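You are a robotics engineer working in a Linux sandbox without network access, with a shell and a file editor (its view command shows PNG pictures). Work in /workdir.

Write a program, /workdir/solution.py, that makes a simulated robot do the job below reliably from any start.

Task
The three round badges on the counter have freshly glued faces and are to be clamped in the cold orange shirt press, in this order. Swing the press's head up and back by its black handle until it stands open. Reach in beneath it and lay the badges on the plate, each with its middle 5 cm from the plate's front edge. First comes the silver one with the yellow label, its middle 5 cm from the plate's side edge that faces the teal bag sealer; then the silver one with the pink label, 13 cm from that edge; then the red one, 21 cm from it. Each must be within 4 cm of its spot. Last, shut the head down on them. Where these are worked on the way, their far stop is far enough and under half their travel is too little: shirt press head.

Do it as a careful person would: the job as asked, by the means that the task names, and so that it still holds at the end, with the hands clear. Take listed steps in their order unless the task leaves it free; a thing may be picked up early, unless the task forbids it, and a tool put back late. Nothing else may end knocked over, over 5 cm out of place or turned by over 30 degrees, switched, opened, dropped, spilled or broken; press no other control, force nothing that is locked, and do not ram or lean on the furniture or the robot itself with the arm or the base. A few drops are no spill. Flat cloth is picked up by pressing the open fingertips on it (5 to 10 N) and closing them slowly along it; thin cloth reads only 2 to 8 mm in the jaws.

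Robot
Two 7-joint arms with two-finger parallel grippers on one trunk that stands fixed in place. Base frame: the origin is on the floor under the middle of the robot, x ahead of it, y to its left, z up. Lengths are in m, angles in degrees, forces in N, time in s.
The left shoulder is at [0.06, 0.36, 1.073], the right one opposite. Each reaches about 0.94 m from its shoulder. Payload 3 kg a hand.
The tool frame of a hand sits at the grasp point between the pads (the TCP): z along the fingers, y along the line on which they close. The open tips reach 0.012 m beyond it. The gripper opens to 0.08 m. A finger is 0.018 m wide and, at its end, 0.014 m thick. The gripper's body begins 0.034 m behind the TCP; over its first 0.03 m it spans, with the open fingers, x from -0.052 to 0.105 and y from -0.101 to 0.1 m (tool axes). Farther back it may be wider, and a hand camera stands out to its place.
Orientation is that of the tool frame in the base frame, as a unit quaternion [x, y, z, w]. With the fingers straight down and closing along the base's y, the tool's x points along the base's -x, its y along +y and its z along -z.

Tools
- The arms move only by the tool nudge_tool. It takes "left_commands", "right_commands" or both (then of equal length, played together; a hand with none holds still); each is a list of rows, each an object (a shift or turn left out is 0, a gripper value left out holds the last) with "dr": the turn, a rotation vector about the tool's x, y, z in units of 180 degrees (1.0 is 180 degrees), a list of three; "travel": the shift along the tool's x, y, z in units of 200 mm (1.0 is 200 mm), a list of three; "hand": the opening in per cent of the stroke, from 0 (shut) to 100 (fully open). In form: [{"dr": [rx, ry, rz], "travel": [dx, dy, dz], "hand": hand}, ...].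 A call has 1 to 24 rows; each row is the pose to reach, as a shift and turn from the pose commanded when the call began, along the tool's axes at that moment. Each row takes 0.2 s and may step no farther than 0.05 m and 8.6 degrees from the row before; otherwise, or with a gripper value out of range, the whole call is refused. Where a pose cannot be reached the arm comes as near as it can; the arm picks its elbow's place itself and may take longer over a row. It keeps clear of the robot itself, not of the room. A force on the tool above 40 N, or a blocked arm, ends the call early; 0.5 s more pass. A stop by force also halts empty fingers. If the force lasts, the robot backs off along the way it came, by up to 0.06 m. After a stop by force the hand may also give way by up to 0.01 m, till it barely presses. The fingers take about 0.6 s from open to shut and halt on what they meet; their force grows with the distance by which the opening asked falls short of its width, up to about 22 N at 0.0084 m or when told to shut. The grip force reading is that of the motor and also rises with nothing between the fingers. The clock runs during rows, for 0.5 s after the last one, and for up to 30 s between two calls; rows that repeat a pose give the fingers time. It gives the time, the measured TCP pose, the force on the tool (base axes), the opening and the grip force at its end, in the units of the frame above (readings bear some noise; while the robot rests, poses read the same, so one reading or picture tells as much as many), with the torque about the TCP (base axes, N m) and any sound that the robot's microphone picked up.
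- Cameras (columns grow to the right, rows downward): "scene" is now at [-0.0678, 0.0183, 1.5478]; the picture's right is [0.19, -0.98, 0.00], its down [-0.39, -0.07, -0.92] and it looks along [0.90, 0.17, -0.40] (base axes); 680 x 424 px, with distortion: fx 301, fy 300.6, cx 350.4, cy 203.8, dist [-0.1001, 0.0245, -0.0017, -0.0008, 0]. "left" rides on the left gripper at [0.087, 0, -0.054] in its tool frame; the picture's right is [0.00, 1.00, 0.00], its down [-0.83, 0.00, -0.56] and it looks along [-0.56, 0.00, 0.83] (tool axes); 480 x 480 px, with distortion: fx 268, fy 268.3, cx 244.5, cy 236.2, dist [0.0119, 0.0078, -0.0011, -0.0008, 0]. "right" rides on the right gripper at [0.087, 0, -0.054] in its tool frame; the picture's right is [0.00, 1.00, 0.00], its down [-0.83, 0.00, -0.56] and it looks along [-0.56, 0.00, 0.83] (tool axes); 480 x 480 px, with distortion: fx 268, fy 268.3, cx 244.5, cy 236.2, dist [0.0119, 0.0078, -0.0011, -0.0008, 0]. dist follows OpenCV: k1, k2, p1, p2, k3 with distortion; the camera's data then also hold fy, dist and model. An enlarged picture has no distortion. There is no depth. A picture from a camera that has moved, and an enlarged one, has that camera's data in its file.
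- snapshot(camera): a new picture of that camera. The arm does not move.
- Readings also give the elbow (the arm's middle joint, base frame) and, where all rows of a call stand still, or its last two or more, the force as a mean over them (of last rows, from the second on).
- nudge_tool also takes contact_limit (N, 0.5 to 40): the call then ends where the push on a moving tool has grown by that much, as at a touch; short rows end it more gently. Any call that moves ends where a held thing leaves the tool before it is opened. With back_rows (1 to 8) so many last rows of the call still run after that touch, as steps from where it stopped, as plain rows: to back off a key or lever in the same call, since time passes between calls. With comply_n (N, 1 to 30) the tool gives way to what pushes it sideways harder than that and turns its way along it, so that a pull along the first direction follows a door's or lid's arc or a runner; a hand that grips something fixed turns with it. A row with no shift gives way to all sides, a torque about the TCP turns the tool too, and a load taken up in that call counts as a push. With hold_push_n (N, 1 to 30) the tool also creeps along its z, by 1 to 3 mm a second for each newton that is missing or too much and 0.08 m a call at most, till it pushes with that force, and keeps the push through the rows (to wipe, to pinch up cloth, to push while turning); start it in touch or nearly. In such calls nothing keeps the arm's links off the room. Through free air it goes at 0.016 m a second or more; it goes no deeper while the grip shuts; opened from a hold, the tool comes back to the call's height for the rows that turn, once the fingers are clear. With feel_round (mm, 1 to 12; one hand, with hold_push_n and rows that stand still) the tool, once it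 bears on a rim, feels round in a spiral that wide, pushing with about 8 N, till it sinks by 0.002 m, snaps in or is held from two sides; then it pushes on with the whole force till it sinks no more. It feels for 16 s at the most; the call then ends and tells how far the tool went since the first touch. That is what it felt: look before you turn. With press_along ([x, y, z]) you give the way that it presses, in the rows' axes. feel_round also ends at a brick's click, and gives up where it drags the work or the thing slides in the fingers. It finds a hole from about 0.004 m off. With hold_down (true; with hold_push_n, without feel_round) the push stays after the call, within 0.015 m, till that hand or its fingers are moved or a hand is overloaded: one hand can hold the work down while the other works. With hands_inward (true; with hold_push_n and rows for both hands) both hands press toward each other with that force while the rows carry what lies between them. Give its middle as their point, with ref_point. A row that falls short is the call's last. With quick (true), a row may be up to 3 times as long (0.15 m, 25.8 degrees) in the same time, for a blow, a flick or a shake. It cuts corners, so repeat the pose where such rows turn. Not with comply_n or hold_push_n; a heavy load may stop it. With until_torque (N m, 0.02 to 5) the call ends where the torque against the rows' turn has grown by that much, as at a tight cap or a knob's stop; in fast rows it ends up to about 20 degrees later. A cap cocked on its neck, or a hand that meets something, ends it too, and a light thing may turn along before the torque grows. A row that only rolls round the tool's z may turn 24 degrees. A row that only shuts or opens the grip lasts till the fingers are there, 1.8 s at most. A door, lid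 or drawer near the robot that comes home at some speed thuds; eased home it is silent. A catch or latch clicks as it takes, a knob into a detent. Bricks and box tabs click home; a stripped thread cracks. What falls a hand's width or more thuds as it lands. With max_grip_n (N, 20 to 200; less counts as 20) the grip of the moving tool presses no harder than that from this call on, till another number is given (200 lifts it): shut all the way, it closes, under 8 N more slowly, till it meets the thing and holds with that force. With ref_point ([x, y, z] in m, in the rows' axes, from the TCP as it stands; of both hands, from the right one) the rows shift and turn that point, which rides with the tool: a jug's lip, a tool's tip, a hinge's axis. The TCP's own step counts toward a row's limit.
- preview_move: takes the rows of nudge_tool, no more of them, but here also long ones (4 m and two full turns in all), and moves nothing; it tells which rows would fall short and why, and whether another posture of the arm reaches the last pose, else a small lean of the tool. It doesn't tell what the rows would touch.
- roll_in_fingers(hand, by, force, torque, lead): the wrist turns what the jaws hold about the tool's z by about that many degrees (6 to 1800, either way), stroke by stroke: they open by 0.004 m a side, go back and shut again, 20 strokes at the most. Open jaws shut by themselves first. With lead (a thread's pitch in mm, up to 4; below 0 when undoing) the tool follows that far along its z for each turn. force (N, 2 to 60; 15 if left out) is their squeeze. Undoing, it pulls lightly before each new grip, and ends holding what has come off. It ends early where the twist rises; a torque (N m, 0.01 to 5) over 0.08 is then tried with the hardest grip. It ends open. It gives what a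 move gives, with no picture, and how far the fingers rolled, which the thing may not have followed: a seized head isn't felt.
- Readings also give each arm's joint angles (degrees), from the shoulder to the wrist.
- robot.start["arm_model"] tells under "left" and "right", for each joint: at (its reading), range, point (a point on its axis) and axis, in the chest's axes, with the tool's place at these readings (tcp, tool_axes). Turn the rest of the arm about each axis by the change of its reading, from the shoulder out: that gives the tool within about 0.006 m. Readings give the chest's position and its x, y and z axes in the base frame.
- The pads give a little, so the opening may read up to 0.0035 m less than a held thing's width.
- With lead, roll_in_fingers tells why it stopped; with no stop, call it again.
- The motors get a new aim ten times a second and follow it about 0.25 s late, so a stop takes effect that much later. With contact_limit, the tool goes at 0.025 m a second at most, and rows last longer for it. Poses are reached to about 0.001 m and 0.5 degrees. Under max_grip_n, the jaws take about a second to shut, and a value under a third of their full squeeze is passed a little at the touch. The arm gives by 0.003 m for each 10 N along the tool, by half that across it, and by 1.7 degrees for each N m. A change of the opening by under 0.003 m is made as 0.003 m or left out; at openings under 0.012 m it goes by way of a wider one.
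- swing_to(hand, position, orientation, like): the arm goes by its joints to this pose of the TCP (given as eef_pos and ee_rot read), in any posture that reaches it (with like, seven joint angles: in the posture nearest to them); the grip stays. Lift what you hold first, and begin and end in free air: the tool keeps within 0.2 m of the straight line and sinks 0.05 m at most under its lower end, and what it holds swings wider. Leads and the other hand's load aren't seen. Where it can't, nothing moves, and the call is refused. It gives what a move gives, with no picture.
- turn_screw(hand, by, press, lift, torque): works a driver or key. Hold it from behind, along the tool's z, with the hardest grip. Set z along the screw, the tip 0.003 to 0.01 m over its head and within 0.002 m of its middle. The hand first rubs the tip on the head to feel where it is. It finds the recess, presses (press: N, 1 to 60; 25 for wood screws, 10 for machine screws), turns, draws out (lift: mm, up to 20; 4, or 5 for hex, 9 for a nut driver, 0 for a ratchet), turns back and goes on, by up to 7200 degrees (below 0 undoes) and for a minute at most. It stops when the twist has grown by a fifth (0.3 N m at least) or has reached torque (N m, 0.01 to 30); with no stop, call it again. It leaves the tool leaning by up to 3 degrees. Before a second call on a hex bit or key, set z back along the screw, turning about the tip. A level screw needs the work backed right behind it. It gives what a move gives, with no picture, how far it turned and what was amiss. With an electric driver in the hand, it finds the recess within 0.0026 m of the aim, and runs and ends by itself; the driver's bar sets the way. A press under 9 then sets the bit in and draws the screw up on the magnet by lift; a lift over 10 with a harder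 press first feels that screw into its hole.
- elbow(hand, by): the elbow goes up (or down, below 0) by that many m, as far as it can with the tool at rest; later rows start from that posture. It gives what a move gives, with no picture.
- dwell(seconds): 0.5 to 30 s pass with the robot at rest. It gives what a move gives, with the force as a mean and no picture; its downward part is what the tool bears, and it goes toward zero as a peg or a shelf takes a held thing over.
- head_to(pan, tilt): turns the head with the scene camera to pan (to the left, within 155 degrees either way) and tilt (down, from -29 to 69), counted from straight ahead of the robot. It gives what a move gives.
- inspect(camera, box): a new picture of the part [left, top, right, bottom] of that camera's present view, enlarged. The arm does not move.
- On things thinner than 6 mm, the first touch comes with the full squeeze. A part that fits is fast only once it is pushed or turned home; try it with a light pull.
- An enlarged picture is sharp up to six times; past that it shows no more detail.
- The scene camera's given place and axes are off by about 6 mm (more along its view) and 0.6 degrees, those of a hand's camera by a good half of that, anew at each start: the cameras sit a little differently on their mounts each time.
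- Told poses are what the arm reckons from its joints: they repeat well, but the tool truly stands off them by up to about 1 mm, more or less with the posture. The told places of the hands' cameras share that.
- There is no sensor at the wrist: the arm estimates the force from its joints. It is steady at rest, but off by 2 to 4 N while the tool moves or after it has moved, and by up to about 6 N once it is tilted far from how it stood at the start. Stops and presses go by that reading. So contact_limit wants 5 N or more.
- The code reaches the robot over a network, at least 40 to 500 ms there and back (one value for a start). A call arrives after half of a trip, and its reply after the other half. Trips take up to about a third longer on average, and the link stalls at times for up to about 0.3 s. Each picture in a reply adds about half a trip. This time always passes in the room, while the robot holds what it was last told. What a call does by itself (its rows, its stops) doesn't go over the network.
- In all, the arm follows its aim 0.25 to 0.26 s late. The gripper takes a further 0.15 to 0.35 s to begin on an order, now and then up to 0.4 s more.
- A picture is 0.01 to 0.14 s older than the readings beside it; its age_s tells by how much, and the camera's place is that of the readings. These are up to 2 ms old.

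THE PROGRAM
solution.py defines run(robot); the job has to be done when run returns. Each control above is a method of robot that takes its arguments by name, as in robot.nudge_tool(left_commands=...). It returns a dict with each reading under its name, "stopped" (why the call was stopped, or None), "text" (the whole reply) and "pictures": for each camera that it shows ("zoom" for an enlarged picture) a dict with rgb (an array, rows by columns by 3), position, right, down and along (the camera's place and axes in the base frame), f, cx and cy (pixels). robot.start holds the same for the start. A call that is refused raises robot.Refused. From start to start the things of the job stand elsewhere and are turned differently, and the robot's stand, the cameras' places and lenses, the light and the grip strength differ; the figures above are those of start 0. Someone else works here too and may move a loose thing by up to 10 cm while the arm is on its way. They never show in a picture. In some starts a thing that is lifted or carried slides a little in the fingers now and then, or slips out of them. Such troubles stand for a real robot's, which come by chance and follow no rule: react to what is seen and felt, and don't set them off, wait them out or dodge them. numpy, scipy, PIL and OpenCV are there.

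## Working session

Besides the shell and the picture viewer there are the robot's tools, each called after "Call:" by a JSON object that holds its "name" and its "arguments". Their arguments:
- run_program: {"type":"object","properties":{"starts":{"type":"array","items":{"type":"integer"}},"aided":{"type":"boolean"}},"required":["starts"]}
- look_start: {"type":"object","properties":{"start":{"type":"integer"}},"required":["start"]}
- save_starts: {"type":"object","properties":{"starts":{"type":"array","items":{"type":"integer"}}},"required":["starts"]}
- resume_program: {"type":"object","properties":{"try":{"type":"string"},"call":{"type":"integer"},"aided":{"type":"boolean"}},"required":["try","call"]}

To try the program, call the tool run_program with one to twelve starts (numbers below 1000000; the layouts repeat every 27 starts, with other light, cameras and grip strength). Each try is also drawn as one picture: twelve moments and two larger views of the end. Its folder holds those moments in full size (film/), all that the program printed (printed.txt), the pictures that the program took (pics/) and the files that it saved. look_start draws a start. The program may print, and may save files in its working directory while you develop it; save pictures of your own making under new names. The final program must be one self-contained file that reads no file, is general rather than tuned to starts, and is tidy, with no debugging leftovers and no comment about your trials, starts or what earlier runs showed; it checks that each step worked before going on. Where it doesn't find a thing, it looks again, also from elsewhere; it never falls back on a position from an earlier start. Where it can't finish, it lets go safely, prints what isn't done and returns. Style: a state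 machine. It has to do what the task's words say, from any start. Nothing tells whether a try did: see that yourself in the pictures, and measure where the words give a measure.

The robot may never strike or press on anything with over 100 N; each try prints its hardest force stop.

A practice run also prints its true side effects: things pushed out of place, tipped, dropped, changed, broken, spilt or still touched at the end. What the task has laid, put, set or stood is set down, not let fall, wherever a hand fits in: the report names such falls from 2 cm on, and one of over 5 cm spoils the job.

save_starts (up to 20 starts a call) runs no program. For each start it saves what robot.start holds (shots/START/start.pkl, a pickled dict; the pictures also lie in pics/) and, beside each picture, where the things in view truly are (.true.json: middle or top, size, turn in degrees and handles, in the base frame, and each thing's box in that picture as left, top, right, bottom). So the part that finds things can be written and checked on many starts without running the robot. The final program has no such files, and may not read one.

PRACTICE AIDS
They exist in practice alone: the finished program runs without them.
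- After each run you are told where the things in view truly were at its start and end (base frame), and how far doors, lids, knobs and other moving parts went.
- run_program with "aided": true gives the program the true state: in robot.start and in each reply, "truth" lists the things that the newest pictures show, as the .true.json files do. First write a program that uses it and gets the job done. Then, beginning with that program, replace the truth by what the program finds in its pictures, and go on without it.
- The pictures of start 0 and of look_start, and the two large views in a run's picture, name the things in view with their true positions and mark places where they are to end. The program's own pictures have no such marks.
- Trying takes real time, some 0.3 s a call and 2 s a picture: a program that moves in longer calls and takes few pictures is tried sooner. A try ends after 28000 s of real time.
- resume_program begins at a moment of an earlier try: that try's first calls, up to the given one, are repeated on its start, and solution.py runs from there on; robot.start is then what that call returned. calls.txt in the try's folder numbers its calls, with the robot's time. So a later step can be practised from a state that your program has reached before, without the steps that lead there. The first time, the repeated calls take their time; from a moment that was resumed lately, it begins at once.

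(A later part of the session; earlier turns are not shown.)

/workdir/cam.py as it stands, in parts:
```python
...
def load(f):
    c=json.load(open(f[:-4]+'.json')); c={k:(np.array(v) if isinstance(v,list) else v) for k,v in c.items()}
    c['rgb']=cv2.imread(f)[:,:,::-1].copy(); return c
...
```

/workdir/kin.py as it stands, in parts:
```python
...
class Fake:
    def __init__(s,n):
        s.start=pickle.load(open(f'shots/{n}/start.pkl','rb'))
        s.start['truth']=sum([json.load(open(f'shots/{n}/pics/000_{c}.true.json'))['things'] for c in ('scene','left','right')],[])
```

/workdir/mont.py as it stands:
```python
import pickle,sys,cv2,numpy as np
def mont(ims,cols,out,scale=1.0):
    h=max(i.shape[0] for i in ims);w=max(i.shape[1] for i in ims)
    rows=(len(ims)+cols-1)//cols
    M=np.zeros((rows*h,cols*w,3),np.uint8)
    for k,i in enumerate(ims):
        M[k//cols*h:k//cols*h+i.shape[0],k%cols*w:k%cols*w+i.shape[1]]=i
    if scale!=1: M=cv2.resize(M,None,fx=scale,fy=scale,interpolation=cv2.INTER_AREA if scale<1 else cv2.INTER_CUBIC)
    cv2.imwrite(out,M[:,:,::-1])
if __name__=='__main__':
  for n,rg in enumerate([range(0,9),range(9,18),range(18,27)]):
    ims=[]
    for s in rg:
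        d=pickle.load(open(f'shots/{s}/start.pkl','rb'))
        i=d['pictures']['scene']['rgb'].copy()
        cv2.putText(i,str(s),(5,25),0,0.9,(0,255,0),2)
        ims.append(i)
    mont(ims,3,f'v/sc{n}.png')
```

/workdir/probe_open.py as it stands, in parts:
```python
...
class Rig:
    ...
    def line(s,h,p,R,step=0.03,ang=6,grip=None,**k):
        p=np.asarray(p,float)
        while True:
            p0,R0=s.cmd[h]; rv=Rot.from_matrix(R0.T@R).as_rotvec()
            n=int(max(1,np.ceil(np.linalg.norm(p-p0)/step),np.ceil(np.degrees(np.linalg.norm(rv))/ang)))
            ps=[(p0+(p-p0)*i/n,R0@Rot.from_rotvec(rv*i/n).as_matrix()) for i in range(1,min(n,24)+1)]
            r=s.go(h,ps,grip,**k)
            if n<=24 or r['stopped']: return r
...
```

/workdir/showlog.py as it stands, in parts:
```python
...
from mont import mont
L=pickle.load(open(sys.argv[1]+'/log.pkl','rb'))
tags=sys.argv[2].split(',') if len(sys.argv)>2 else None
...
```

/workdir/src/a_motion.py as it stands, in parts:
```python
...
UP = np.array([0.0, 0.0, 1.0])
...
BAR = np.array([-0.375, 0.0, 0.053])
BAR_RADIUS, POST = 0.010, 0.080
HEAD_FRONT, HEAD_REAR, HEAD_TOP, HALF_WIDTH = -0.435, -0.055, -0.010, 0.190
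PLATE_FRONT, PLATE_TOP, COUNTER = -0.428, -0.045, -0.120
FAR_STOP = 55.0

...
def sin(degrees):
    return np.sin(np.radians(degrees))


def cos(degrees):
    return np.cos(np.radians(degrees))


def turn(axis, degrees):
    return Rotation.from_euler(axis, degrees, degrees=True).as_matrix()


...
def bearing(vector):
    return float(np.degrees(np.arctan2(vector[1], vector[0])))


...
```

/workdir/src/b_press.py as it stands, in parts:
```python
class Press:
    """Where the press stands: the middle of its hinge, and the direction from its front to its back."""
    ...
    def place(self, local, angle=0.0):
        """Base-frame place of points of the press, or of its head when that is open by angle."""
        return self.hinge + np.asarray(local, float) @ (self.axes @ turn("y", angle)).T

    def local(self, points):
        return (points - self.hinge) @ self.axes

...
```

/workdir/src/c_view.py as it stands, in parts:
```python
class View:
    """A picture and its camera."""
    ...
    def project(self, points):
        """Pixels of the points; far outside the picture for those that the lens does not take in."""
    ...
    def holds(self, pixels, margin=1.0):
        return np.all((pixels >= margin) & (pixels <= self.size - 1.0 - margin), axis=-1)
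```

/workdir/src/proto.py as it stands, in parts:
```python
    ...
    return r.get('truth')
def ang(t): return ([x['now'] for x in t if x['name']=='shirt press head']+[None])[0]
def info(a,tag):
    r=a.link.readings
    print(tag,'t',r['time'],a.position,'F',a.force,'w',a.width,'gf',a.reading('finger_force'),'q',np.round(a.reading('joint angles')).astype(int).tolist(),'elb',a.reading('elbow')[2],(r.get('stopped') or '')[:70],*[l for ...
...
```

View /workdir/v/b.png

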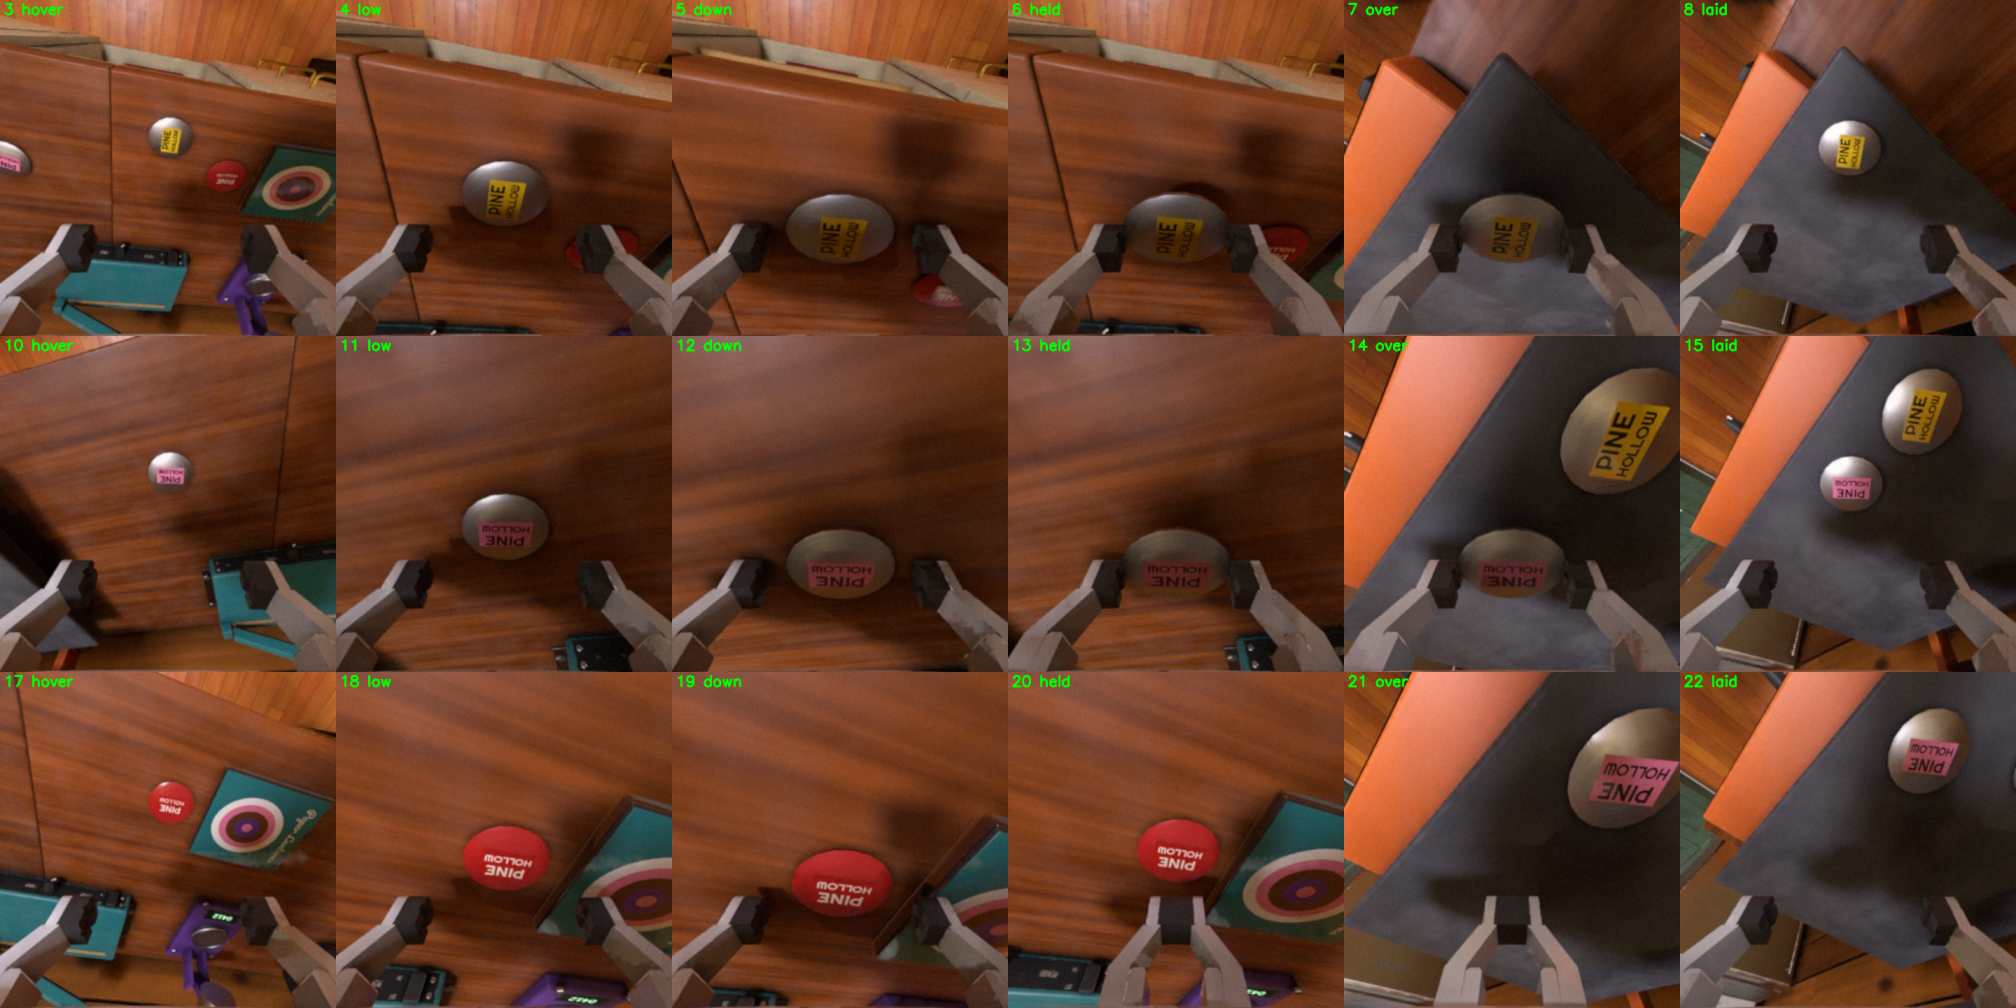

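View /workdir/v/a.png

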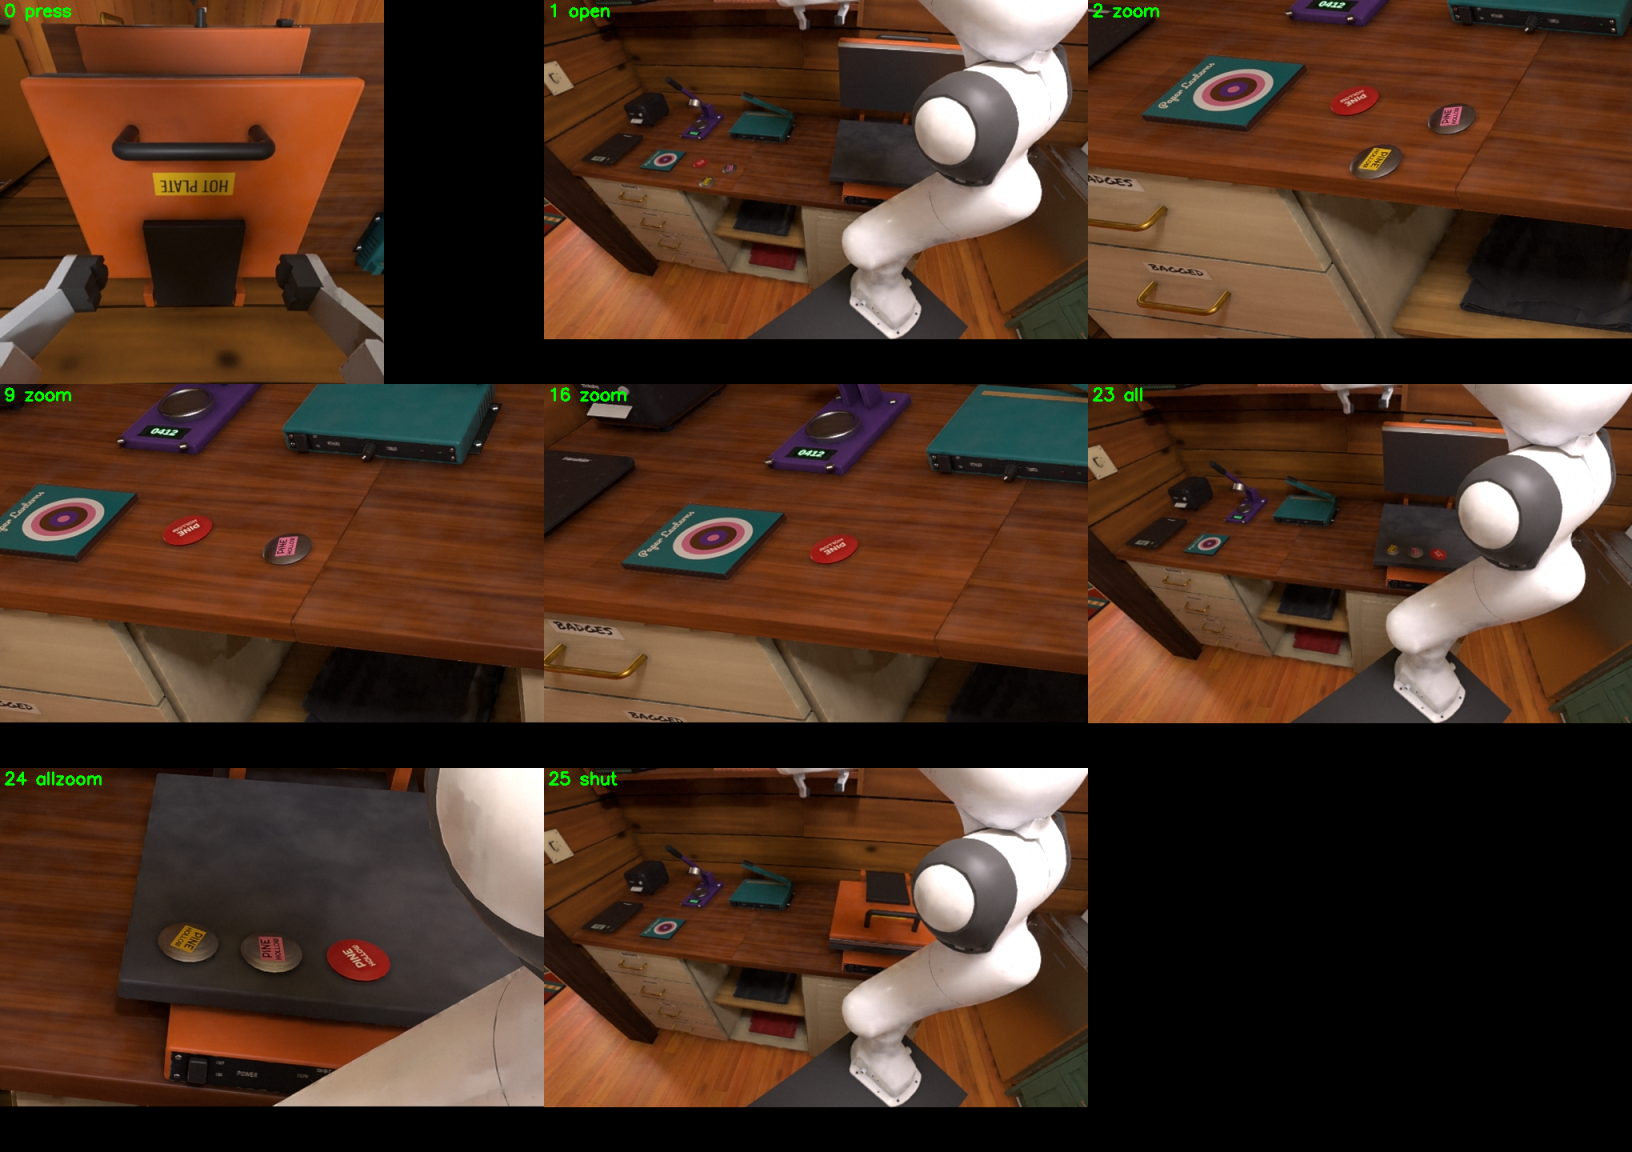

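```bash
cd /workdir; cat > dev.py <<'E'
import pickle,glob,json,sys,time
from mont import mont
for f in sorted(glob.glob('src/[a-y]_*.py')): exec(open(f).read())
np.set_printoptions(precision=4,suppress=True,linewidth=160)
def log(run): return pickle.load(open(run+'/log.pkl','rb'))
def truepress(T):
    hd=[t for t in T if t['name']=='shirt press head'][0]; return Press(hd['pivot'],bearing(hd['axis'])-90)
def shots(n):
    st=pickle.load(open(f'shots/{n}/start.pkl','rb'))
    T=sum([json.load(open(f'shots/{n}/pics/000_{c}.true.json'))['things'] for c in ('scene','left','right')],[])
    return st,T
def rect(view,press,n,u0,u1,v0,v1,res,step=0.02):
    U,V=np.meshgrid(np.arange(u1,u0,-res),np.arange(v1,v0,-res),indexing='ij')
    uv=view.project(press.place(np.stack([U,V,U*0+n],-1))).astype(np.float32)
    im=cv2.remap(view.rgb,uv[...,0],uv[...,1],cv2.INTER_CUBIC); im=(255*(im/255.)**0.75).astype(np.uint8)
    for k in np.arange(np.ceil(u0/step),u1/step):
        y=int(round((u1-k*step)/res)); cv2.line(im,(0,y),(im.shape[1],y),(0,160,0),1); cv2.putText(im,str(int(round(k*step*1000))),(2,y-2),0,0.4,(255,255,255))
    for k in np.arange(np.ceil(v0/step),v1/step):
        x=int(round((v1-k*step)/res)); cv2.line(im,(x,0),(x,im.shape[0]),(0,160,0),1); cv2.putText(im,str(int(round(k*step*1000))),(x+2,12),0,0.4,(255,255,255))
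    return im
E
cat > t1.py <<'E'
from dev import *
ims=[]
for r in ('runs/014_start2','runs/014_start12'):
    L=log(r); P=truepress(L[0]['truth']); ims.append(rect(View(L[0]['pic']),P,-0.010,-0.46,0.0,-0.21,0.21,0.0005))
for r,i in (('runs/014_start0',8),('runs/014_start12',15)):
    L=log(r); P=truepress(L[0]['truth']); ims.append(rect(View(L[i]['pic']),P,-0.045,-0.46,-0.0,-0.21,0.21,0.0005))
mont(ims,2,'v/a.png')
E
python3 t1.py
```

```text
(no output)
```

View /workdir/v/a.png

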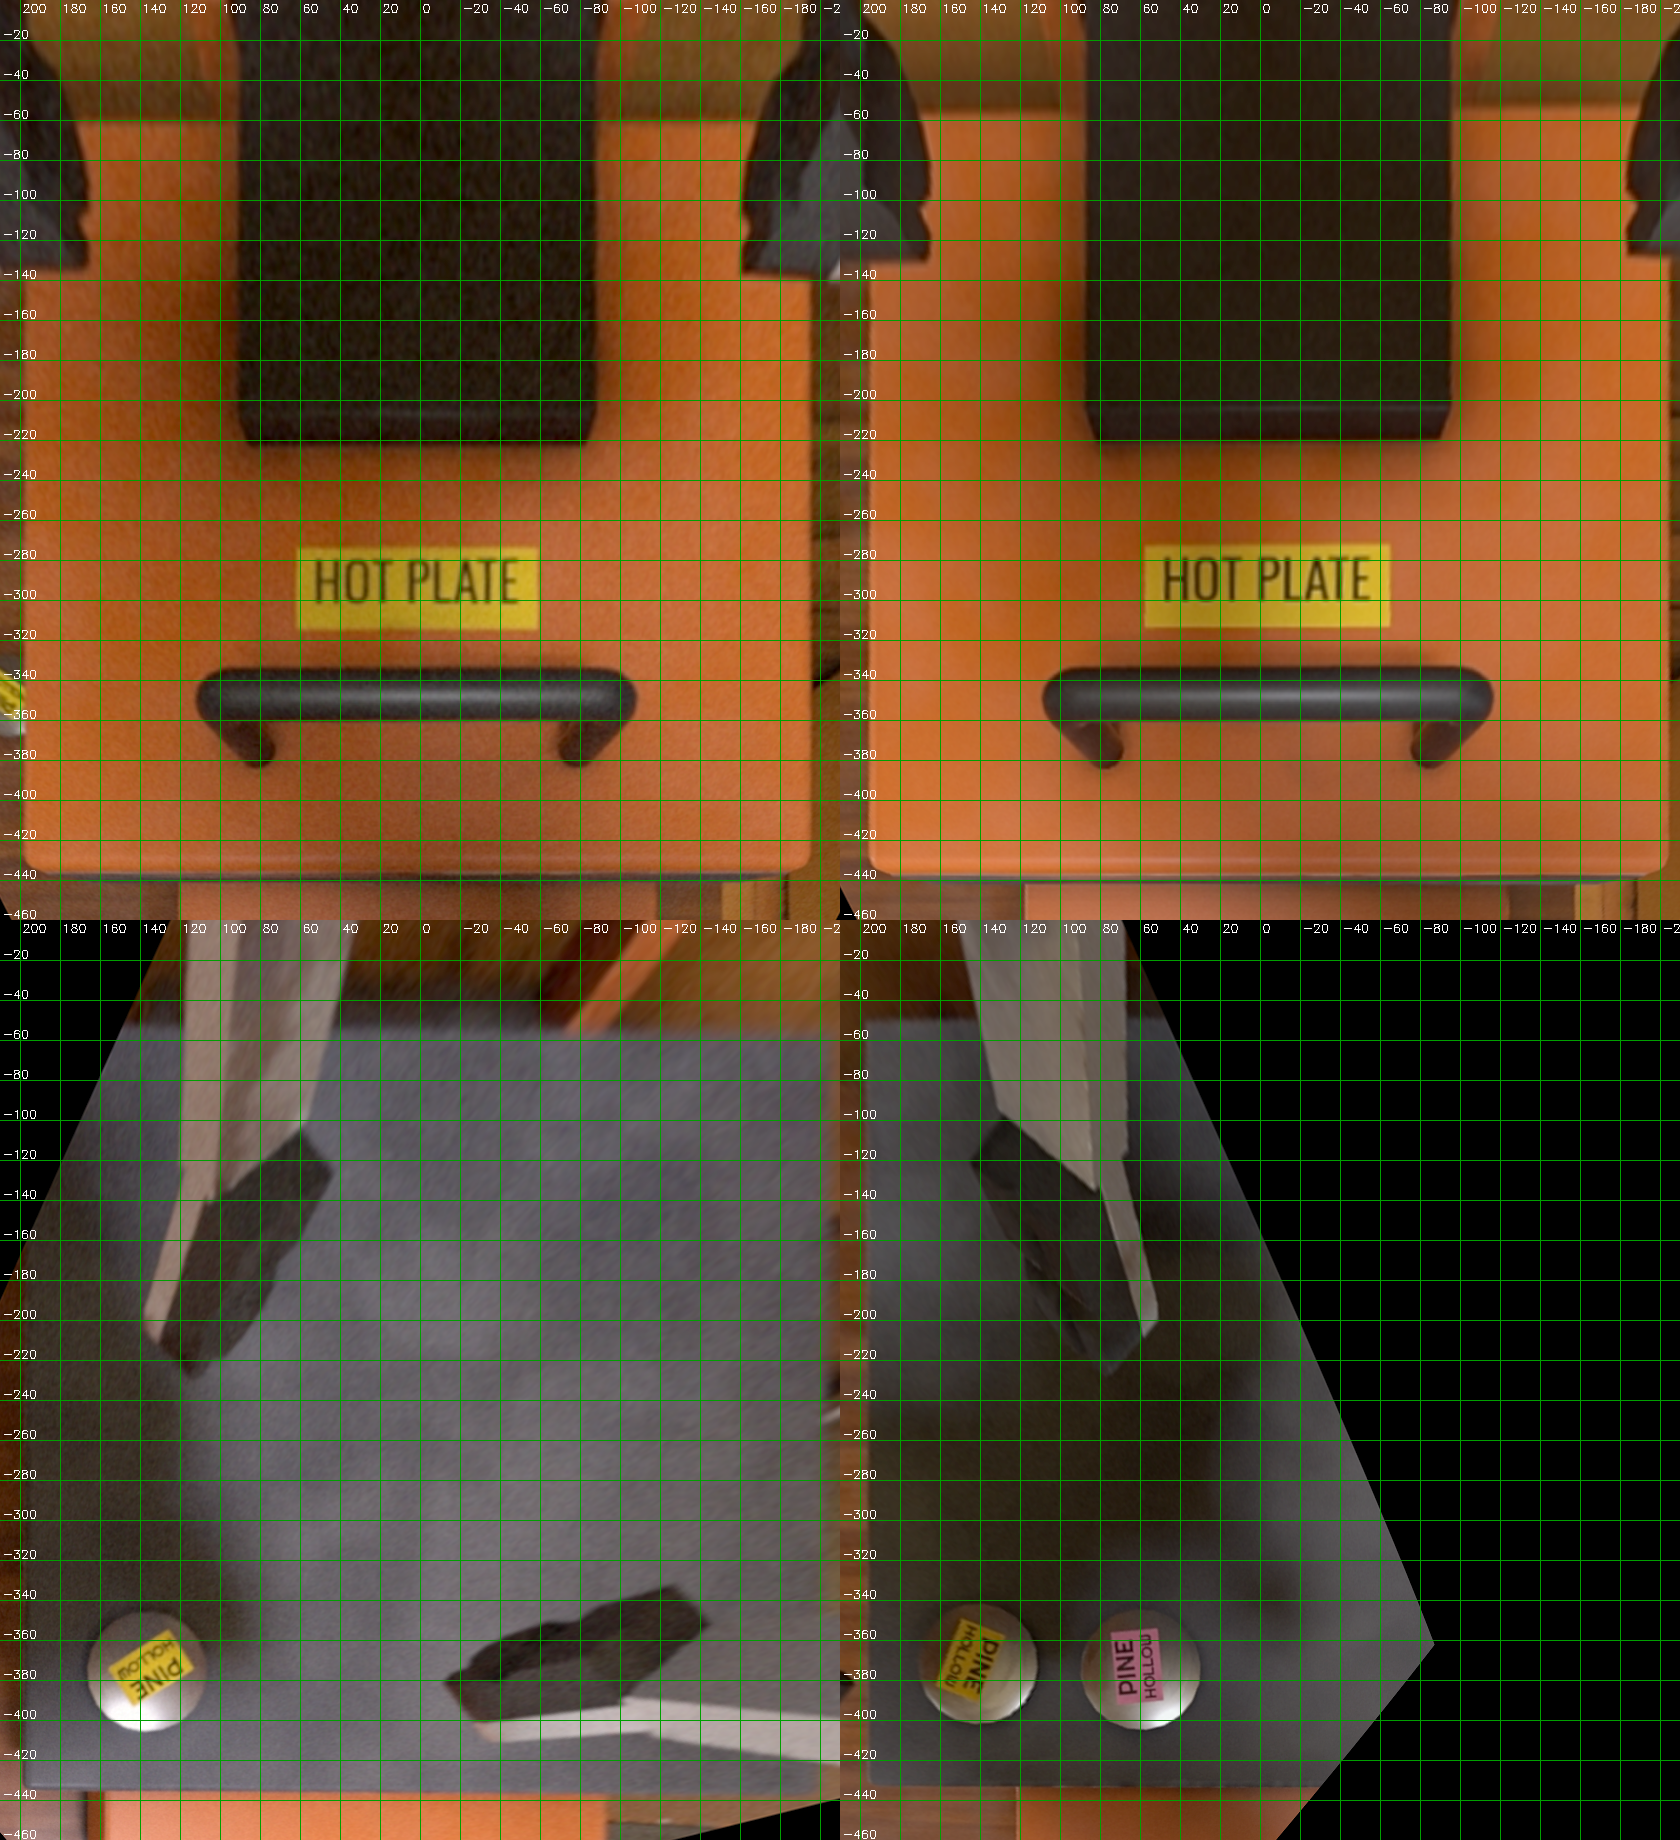

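```bash
cd /workdir; python3 - <<'E'
s=open('src/a_motion.py').read()
s=s.replace("""HEAD_FRONT, HEAD_REAR, HEAD_TOP, HALF_WIDTH = -0.435, -0.055, -0.010, 0.190
PLATE_FRONT, PLATE_TOP, COUNTER = -0.428, -0.045, -0.120
""","""FRONT, REAR, HALF_WIDTH = -0.434, -0.056, 0.196
HEAD_TOP, HEAD_UNDER, PLATE_TOP, COUNTER = -0.010, -0.045, -0.045, -0.120
LABEL = (-0.314, -0.273, 0.061)     # front, rear and half width of the warning label
HINGE_ARM = (-0.221, 0.086)         # front and half width of the black arm that carries the head
""")
open('src/a_motion.py','w').write(s)
s=open('src/proto.py').read().replace('PLATE_FRONT','FRONT'); open('src/proto.py','w').write(s)
E
cat >> src/c_view.py <<'E'

    def sample(self, image, points):
        """The image's values where the points show, and whether each is in the picture."""
        pixels = self.project(points)
        return pick(image, pixels), self.holds(pixels)

    @property
    def colours(self):
        return cv2.GaussianBlur(self.rgb.astype(np.float32), (0, 0), 0.8)

    @property
    def orange(self):
        """High on the press's paint, low on black, grey and yellow."""
        colours = self.colours
        return colours[..., 0] - colours[..., 1]

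    @property
    def robot(self):
        """Where the robot's white shell hides the room."""
        colours = self.colours
        white = (colours.min(-1) > 0.6 * colours.max(-1)) & (colours.min(-1) > 85.0)
        white = cv2.morphologyEx(white.astype(np.uint8), cv2.MORPH_OPEN, np.ones((5, 5), np.uint8))
        return cv2.dilate(white, np.ones((5, 5), np.uint8)).astype(np.float32)


def pick(image, pixels):
    """The image's values at a table of pixels."""
    pixels = pixels.astype(np.float32)
    return cv2.remap(image, pixels[..., 0], pixels[..., 1], cv2.INTER_LINEAR, borderMode=cv2.BORDER_REPLICATE)


def grid(centre, reach, cell):
    """A level square of points round the centre; rows run along x, columns along y."""
    steps = np.arange(-round(reach / cell), round(reach / cell) + 1) * cell
    x, y = np.meshgrid(steps, steps, indexing="ij")
    return np.stack([x, y, np.zeros_like(x)], -1) + centre
E
cat > src/d_findpress.py <<'E'


HEAD_MIDDLE = np.array([(FRONT + REAR) / 2, 0.0, HEAD_TOP])


def head_pattern(yaw, cell):
    """The shut head from above (1 where it is orange), and the part of that pattern that counts."""
    points = grid(np.zeros(3), 0.35, cell) @ turn("z", yaw) + HEAD_MIDDLE
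    u, v = points[..., 0], np.abs(points[..., 1])
    paint = (u > FRONT) & (u < REAR) & (v < HALF_WIDTH)
    paint &= ~((u > HINGE_ARM[0]) & (v < HINGE_ARM[1]))
    paint &= ~((u > LABEL[0]) & (u < LABEL[1]) & (v < LABEL[2]))
    counts = (u > FRONT - 0.04) & (u < REAR + 0.05) & (v < HALF_WIDTH + 0.05)
    return paint.astype(np.float32), counts.astype(np.float32)


def match_head(view, centre, reach, cell, yaws, heights):
    """The best match of the shut head's pattern to the picture: its score and the press."""
    layers = np.dstack([view.orange / 100.0, view.robot])
    patterns = [head_pattern(yaw, cell) for yaw in yaws]
    half = patterns[0][0].shape[0] // 2
    best = (-1.0, None)
    for height in heights:
        points = grid([centre[0], centre[1], height], reach + 0.35, cell)
        values, inside = view.sample(layers, points)
        seen = (inside & (values[..., 1] < 0.5)).astype(np.float32)
        orange = values[..., 0] * seen
        for yaw, (paint, counts) in zip(yaws, patterns):
            area, painted, total, squares, agreed = (
                cv2.matchTemplate(a, b, cv2.TM_CCORR) for a, b in
                ((seen, counts), (seen, paint), (orange, counts), (orange * orange, counts), (orange, paint)))
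            area = np.maximum(area, 1.0)
            spread = np.maximum(squares - total ** 2 / area, 0.02 * area)
            spread *= np.maximum(painted - painted ** 2 / area, 0.1 * area)
            score = (agreed - total * painted / area) / np.sqrt(spread) * (area / counts.sum()) ** 0.3
            row, column = np.unravel_index(np.argmax(score), score.shape)
            if score[row, column] > best[0]:
                middle = points[row + half, column + half]
                best = (float(score[row, column]), Press(middle - turn("z", yaw) @ HEAD_MIDDLE, yaw))
    return best


def find_press(view, near=None):
    """The shut press as roughly as its pattern tells, anywhere in reach or near a guess, or None."""
    if near is None:
        score, press = match_head(view, [0.3, 0.0], 1.0, 0.02, np.arange(-120, 121, 10), np.arange(0.84, 1.15, 0.05))
    else:
        middle = near.place(HEAD_MIDDLE)
        score, press = match_head(view, middle, 0.2, 0.01, near.yaw + np.arange(-30, 31, 6),
                                  middle[2] + np.arange(-0.09, 0.1, 0.03))
    middle = press.place(HEAD_MIDDLE)
    score, press = match_head(view, middle, 0.05, 0.005, press.yaw + np.arange(-6, 7, 2),
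                              middle[2] + np.arange(-0.03, 0.035, 0.01))
    find_press.score = score
    return press if score > 0.5 else None


def press_outlines(eye):
    """Points on the outlines of the shut head, as seen from the eye, and the way to the paint at each."""
    points, ways = [], []

    def edge(start, end, way, count):
        points.extend(np.linspace(start, end, count))
        ways.extend([way] * count)

    def tube(start, end, count):
        for point in np.linspace(start, end, count):
            across = np.cross(np.subtract(end, start), point - eye)
            for way in np.outer([1.0, -1.0], across / np.linalg.norm(across)):
                points.append(point + BAR_RADIUS * way)
                ways.append(way)

    tube(BAR + [0.0, -0.05, 0.0], BAR + [0.0, 0.05, 0.0], 12)
    edge([LABEL[0], -0.05, HEAD_TOP], [LABEL[0], 0.05, HEAD_TOP], [-1, 0, 0], 10)
    edge([LABEL[1], -0.05, HEAD_TOP], [LABEL[1], 0.05, HEAD_TOP], [1, 0, 0], 10)
    edge([HINGE_ARM[0], -0.07, HEAD_TOP], [HINGE_ARM[0], 0.07, HEAD_TOP], [-1, 0, 0], 8)
    edge([FRONT - 0.003, -0.16, HEAD_TOP], [FRONT - 0.003, 0.16, HEAD_TOP], [1, 0, 0], 16)
    for side in (-1.0, 1.0):
        tube([BAR[0], side * POST, 0.0], [BAR[0], side * POST, 0.015], 3)
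        edge([LABEL[0] + 0.006, side * LABEL[2], HEAD_TOP], [LABEL[1] - 0.006, side * LABEL[2], HEAD_TOP],
             [0, side, 0], 6)
        edge([-0.41, side * HALF_WIDTH, HEAD_TOP], [-0.2, side * HALF_WIDTH, HEAD_TOP], [0, -side, 0], 12)
    return np.array(points), np.array(ways, float)


def fit_press(view, press):
    """Fit the head's outlines to a near picture. Returns the press, or None if they do not fit."""
    orange = view.orange
    points, ways = press_outlines(press.local(view.position))
    values = np.r_[press.hinge, press.yaw]
    for span in (14, 8, 4, 3):
        press = Press(values[:3], values[3])
        pixels = view.project(press.place(points))
        lengthwise = np.cross(ways, points - press.local(view.position))
        lengthwise = np.where(np.abs(ways[:, 2:]) < 1e-9, np.cross(ways, UP), lengthwise)
        tangents = view.project(press.place(points + 1e-3 * lengthwise)) - pixels
        normals = tangents[:, ::-1] * [1.0, -1.0]
        normals *= np.sign(np.sum(normals * (view.project(press.place(points + 1e-3 * ways)) - pixels), 1))[:, None]
        normals /= np.maximum(np.linalg.norm(normals, axis=1, keepdims=True), 1e-9)
        offsets = np.arange(-span, span + 0.1, 0.25)
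        line = pixels[:, None] + offsets[:, None] * normals[:, None]
        rise = pick(orange, line + normals[:, None]) - pick(orange, line - normals[:, None])
        found = line[np.arange(len(line)), rise.argmax(1)]
        good = (rise.max(1) > 8.0) & view.holds(pixels, span)
        if good.sum() < len(points) / 2:
            return None

        def misses(trial):
            shown = view.project(Press(trial[:3], trial[3]).place(points[good]))
            return np.sum((shown - found[good]) * normals[good], 1)

        values = least_squares(misses, values, loss="cauchy", f_scale=span / 4.0,
                               x_scale=[0.001, 0.001, 0.001, 0.2]).x
    fitting = np.sum(np.abs(misses(values)) < 1.5) / len(points)
    fit_press.info = (fitting, misses(values), good)
    return Press(values[:3], values[3]) if fitting > 0.6 else None
E
cat > t1.py <<'E'
from dev import *
for n in range(40):
    st,T=shots(n); P=truepress(T); t=time.time()
    p=find_press(View(st['pictures']['scene']))
    print(n,round(find_press.score,2),None if p is None else (np.round(1000*P.local(p.place(BAR))-1000*BAR),round(p.yaw-P.yaw,1)),round(time.time()-t,2))
for r in ('runs/014_start0','runs/014_start2','runs/014_start12'):
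    L=log(r); P=truepress(L[0]['truth']); v=View(L[0]['pic'])
    p=find_press(v,Press(P.hinge+[0.03,-0.04,0.02],P.yaw+7)); print(find_press.score,np.round(1000*P.local(p.place(BAR))-1000*BAR),p.yaw-P.yaw)
    p=fit_press(v,p); print(fit_press.info[0],np.round(1000*P.local(p.place(BAR))-1000*BAR,1),p.yaw-P.yaw); print(np.round(fit_press.info[1],1))
E
python3 t1.py
```

```text
0 0.83 (array([-48.,  -5.,  40.]), 0.0) 0.55
1 0.83 (array([-23., -10.,  10.]), 0.0) 0.54
2 0.81 (array([-38.,   0.,  20.]), 0.0) 0.54
3 0.81 (array([-43.,  15.,  40.]), -2.0) 0.53
4 0.83 (array([-38.,   5.,  20.]), 0.0) 0.54
5 0.83 (array([-23.,   5.,  -0.]), 0.0) 0.53
6 0.82 (array([-28.,   0.,  20.]), 0.0) 0.53
7 0.82 (array([-33.,   5.,  10.]), 0.0) 0.53
8 0.84 (array([-38.,   5.,  -0.]), 0.0) 0.53
9 0.82 (array([-23.,   0.,  10.]), 0.0) 0.54
10 0.83 (array([-48.,  15.,  40.]), 0.0) 0.54
11 0.82 (array([-38.,   5.,  20.]), 0.0) 0.54
12 0.76 (array([-19.,  -1.,  20.]), 1.0) 0.54
13 0.83 (array([-28.,  15.,  20.]), 0.0) 0.53
14 0.83 (array([-38.,  10.,  20.]), 0.0) 0.53
15 0.82 (array([-33.,  10.,  30.]), -2.0) 0.53
16 0.82 (array([-23.,  15.,  20.]), -2.0) 0.53
17 0.82 (array([-23.,   5.,  20.]), 0.0) 0.54
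18 0.83 (array([-33.,   0.,  10.]), 0.0) 0.54
19 0.82 (array([-33.,  10.,  20.]), 0.0) 0.54
20 0.84 (array([-33.,  25.,  20.]), -2.0) 0.54
21 0.83 (array([-28.,   5.,  20.]), 0.0) 0.55
22 0.83 (array([-28.,   0.,  20.]), 0.0) 0.57
23 0.82 (array([-23.,   5.,  20.]), 0.0) 0.52
24 0.82 (array([-43.,   0.,  30.]), 0.0) 0.53
25 0.82 (array([-43.,   5.,  20.]), 0.0) 0.53
26 0.84 (array([-23.,   1.,  20.]), 1.0) 0.51
27 0.82 (array([-28.,   5.,  20.]), 0.0) 0.51
28 0.82 (array([-18.,   5.,  10.]), 0.0) 0.53
29 0.81 (array([-38.,  25.,  30.]), 0.0) 0.53
30 0.82 (array([-33.,   0.,  20.]), 0.0) 0.53
31 0.82 (array([-38.,   5.,  20.]), 0.0) 0.54
32 0.83 (array([-38.,   0.,  20.]), 0.0) 0.52
33 0.82 (array([-33.,   0.,  20.]), 0.0) 0.53
34 0.83 (array([-33.,   0.,  -0.]), 0.0) 0.53
35 0.84 (array([-23.,  15.,  10.]), 0.0) 0.53
36 0.82 (array([-23.,   5.,  10.]), 0.0) 0.53
37 0.82 (array([-18.,  10.,  -0.]), 0.0) 0.52
38 0.83 (array([-23.,   5.,  20.]), -2.0) 0.53
39 0.83 (array([-9.,  0., 20.]), -1.0) 0.52
0.6813263297080994 [-3.  2. -0.] -1.0
0.8706896551724138 [ 2.3  1.  -4.2] 0.14952794815833034
[-0.3  0.4 -0.3  0.4 -0.3  0.4 -0.3  0.4 -0.   0.4 -0.   0.2 -0.   0.2 -0.   0.9 -0.   0.9  0.2  0.9  0.2  0.9  0.2  0.9  0.1  0.3  0.3  0.3 -0.4  0.3 -0.4
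 -0.4 -0.4 -0.2  0.3  0.3  0.3  0.3  0.3  0.3  1.1  2.8  0.1  0.1 -0.8 -0.8 -0.5 -0.5 -1.3 -1.3 -1.3 -1.  -0.7 -0.5 -0.5 -0.5 -0.5 -1.2 -0.5 -0.5 -0.5 -0.7
 -0.7 -1.  -0.5 -0.7 -0.2 -0.5  1.6  0.8  0.3  0.1  0.7  0.4 -0.1  0.4 -0.1  0.4  1.4  1.2  1.7  1.4  1.6  1.4  1.1  1.1  0.8  1.1  0.8  0.8  0.2  3.   0.4
  0.4  0.3 -0.2  0.3  0.   0.3  0.   2.4  2.1  1.8  2.1  1.6  1.3  1.5  1.5  1.2  1.5  0.7  0.9]
0.6984160542488098 [-3.  2. -0.] -1.0
0.8793103448275862 [ 1.   1.5 -1.9] 0.04729883743782658
[ 0.3  1.1  0.3  0.9  0.5  0.9  0.5  0.9  0.5  0.6  0.8  0.6 -0.2  0.6  0.   1.4  0.   1.4  0.   1.1  0.3  1.1  0.3  1.1 -0.6 -0.6 -0.6 -0.4 -0.4 -0.4 -0.4
 -0.4 -0.1 -0.1  0.1  0.6 -0.2  0.3  0.3 -0.4  0.3  0.3  0.3  0.3 -0.5 -0.3 -1.  -1.  -0.8 -0.8 -0.8 -0.5 -0.3 -0.8 -0.8 -0.8 -0.8  0.2 -0.8 -0.  -0.3 -0.3
 -0.5 -0.8 -0.3 -0.5 -0.8 -0.5  0.3  0.   0.5 -0.2  0.4 -0.1  0.4  0.6  0.4  1.8  2.   1.8  1.5  1.2  1.5  1.7  1.2  1.2  1.4  1.4  0.9  0.3  0.5  0.3  0.4
 -0.1  0.4 -0.1  0.4  0.1  2.   1.3  2.5  1.2  1.7  1.4  1.7  1.2  1.4  0.9  0.9  0.9]
0.7016456127166748 [-2. -7. -0.] 1.0
0.7758620689655172 [-0.6 -3.1  2.6] -0.06462995659875759
[ 0.2  0.8  0.2  0.8  0.2  0.8  0.2  0.8  0.2  0.8  0.2  1.5  0.2  1.5  0.2  1.5  0.2  1.5  0.2  1.5 -0.   1.7 -0.   1.7  0.5 -0.5 -0.5 -0.5 -0.5 -0.5 -0.5
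 -0.5 -0.5 -0.5 -0.  -0.  -0.  -0.  -0.  -0.   0.9  0.2  0.2  0.9 -0.7 -0.7 -0.9 -0.9 -0.9 -0.9 -0.9 -1.9 -0.7 -0.2 -0.7 -0.5 -0.5 -0.2 -0.3 -0.3 -1.  -1.1
 -1.1 -1.1 -0.3 -0.4 -0.6 -0.1  0.5 -0.   0.2  0.1 -0.2  0.1 -0.2  0.1 -0.4  2.8  2.8  3.1  2.3  2.8  2.6  2.6  2.1  2.1  1.8  2.1  2.1  0.2  0.2 -0.1  0.5
  0.   0.5  0.   0.5  0.3  0.7  1.   0.7  0.7  0.9  1.1  0.6  0.9  0.6  0.1  0.6  0.3]
```

```bash
cd /workdir; cat > t1.py <<'E'
from dev import *
ims=[]
for r in ('runs/014_start0','runs/014_start2','runs/014_start12'):
    for l in log(r):
        if l['tag'] not in ('hover','low','down','laid','zoom','allzoom'): continue
        v=View(l['pic']); bs=[t for t in l['truth'] if 'badge' in t['name'] and t.get('size',[0])[0]==0.058]
        if not bs: continue
        b=min(bs,key=lambda t:np.linalg.norm(v.project(t['centre'])-v.centre))
        G=grid(np.array(b['centre'])-[0,0,0.001],0.045,0.0005)
        im=v.sample(v.rgb,G)[0].copy(); 
        for a in range(0,360,15): cv2.circle(im,(int(round(90+58*cos(a))),int(round(90+58*sin(a)))),1,(0,255,0),-1)
        cv2.circle(im,(90,90),1,(0,255,255),-1)
        cv2.putText(im,l['tag'],(2,12),0,0.45,(0,255,0)); ims.append(im)
mont(ims,10,'v/a.png')
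E
python3 t1.py
```

```text
(no output)
```

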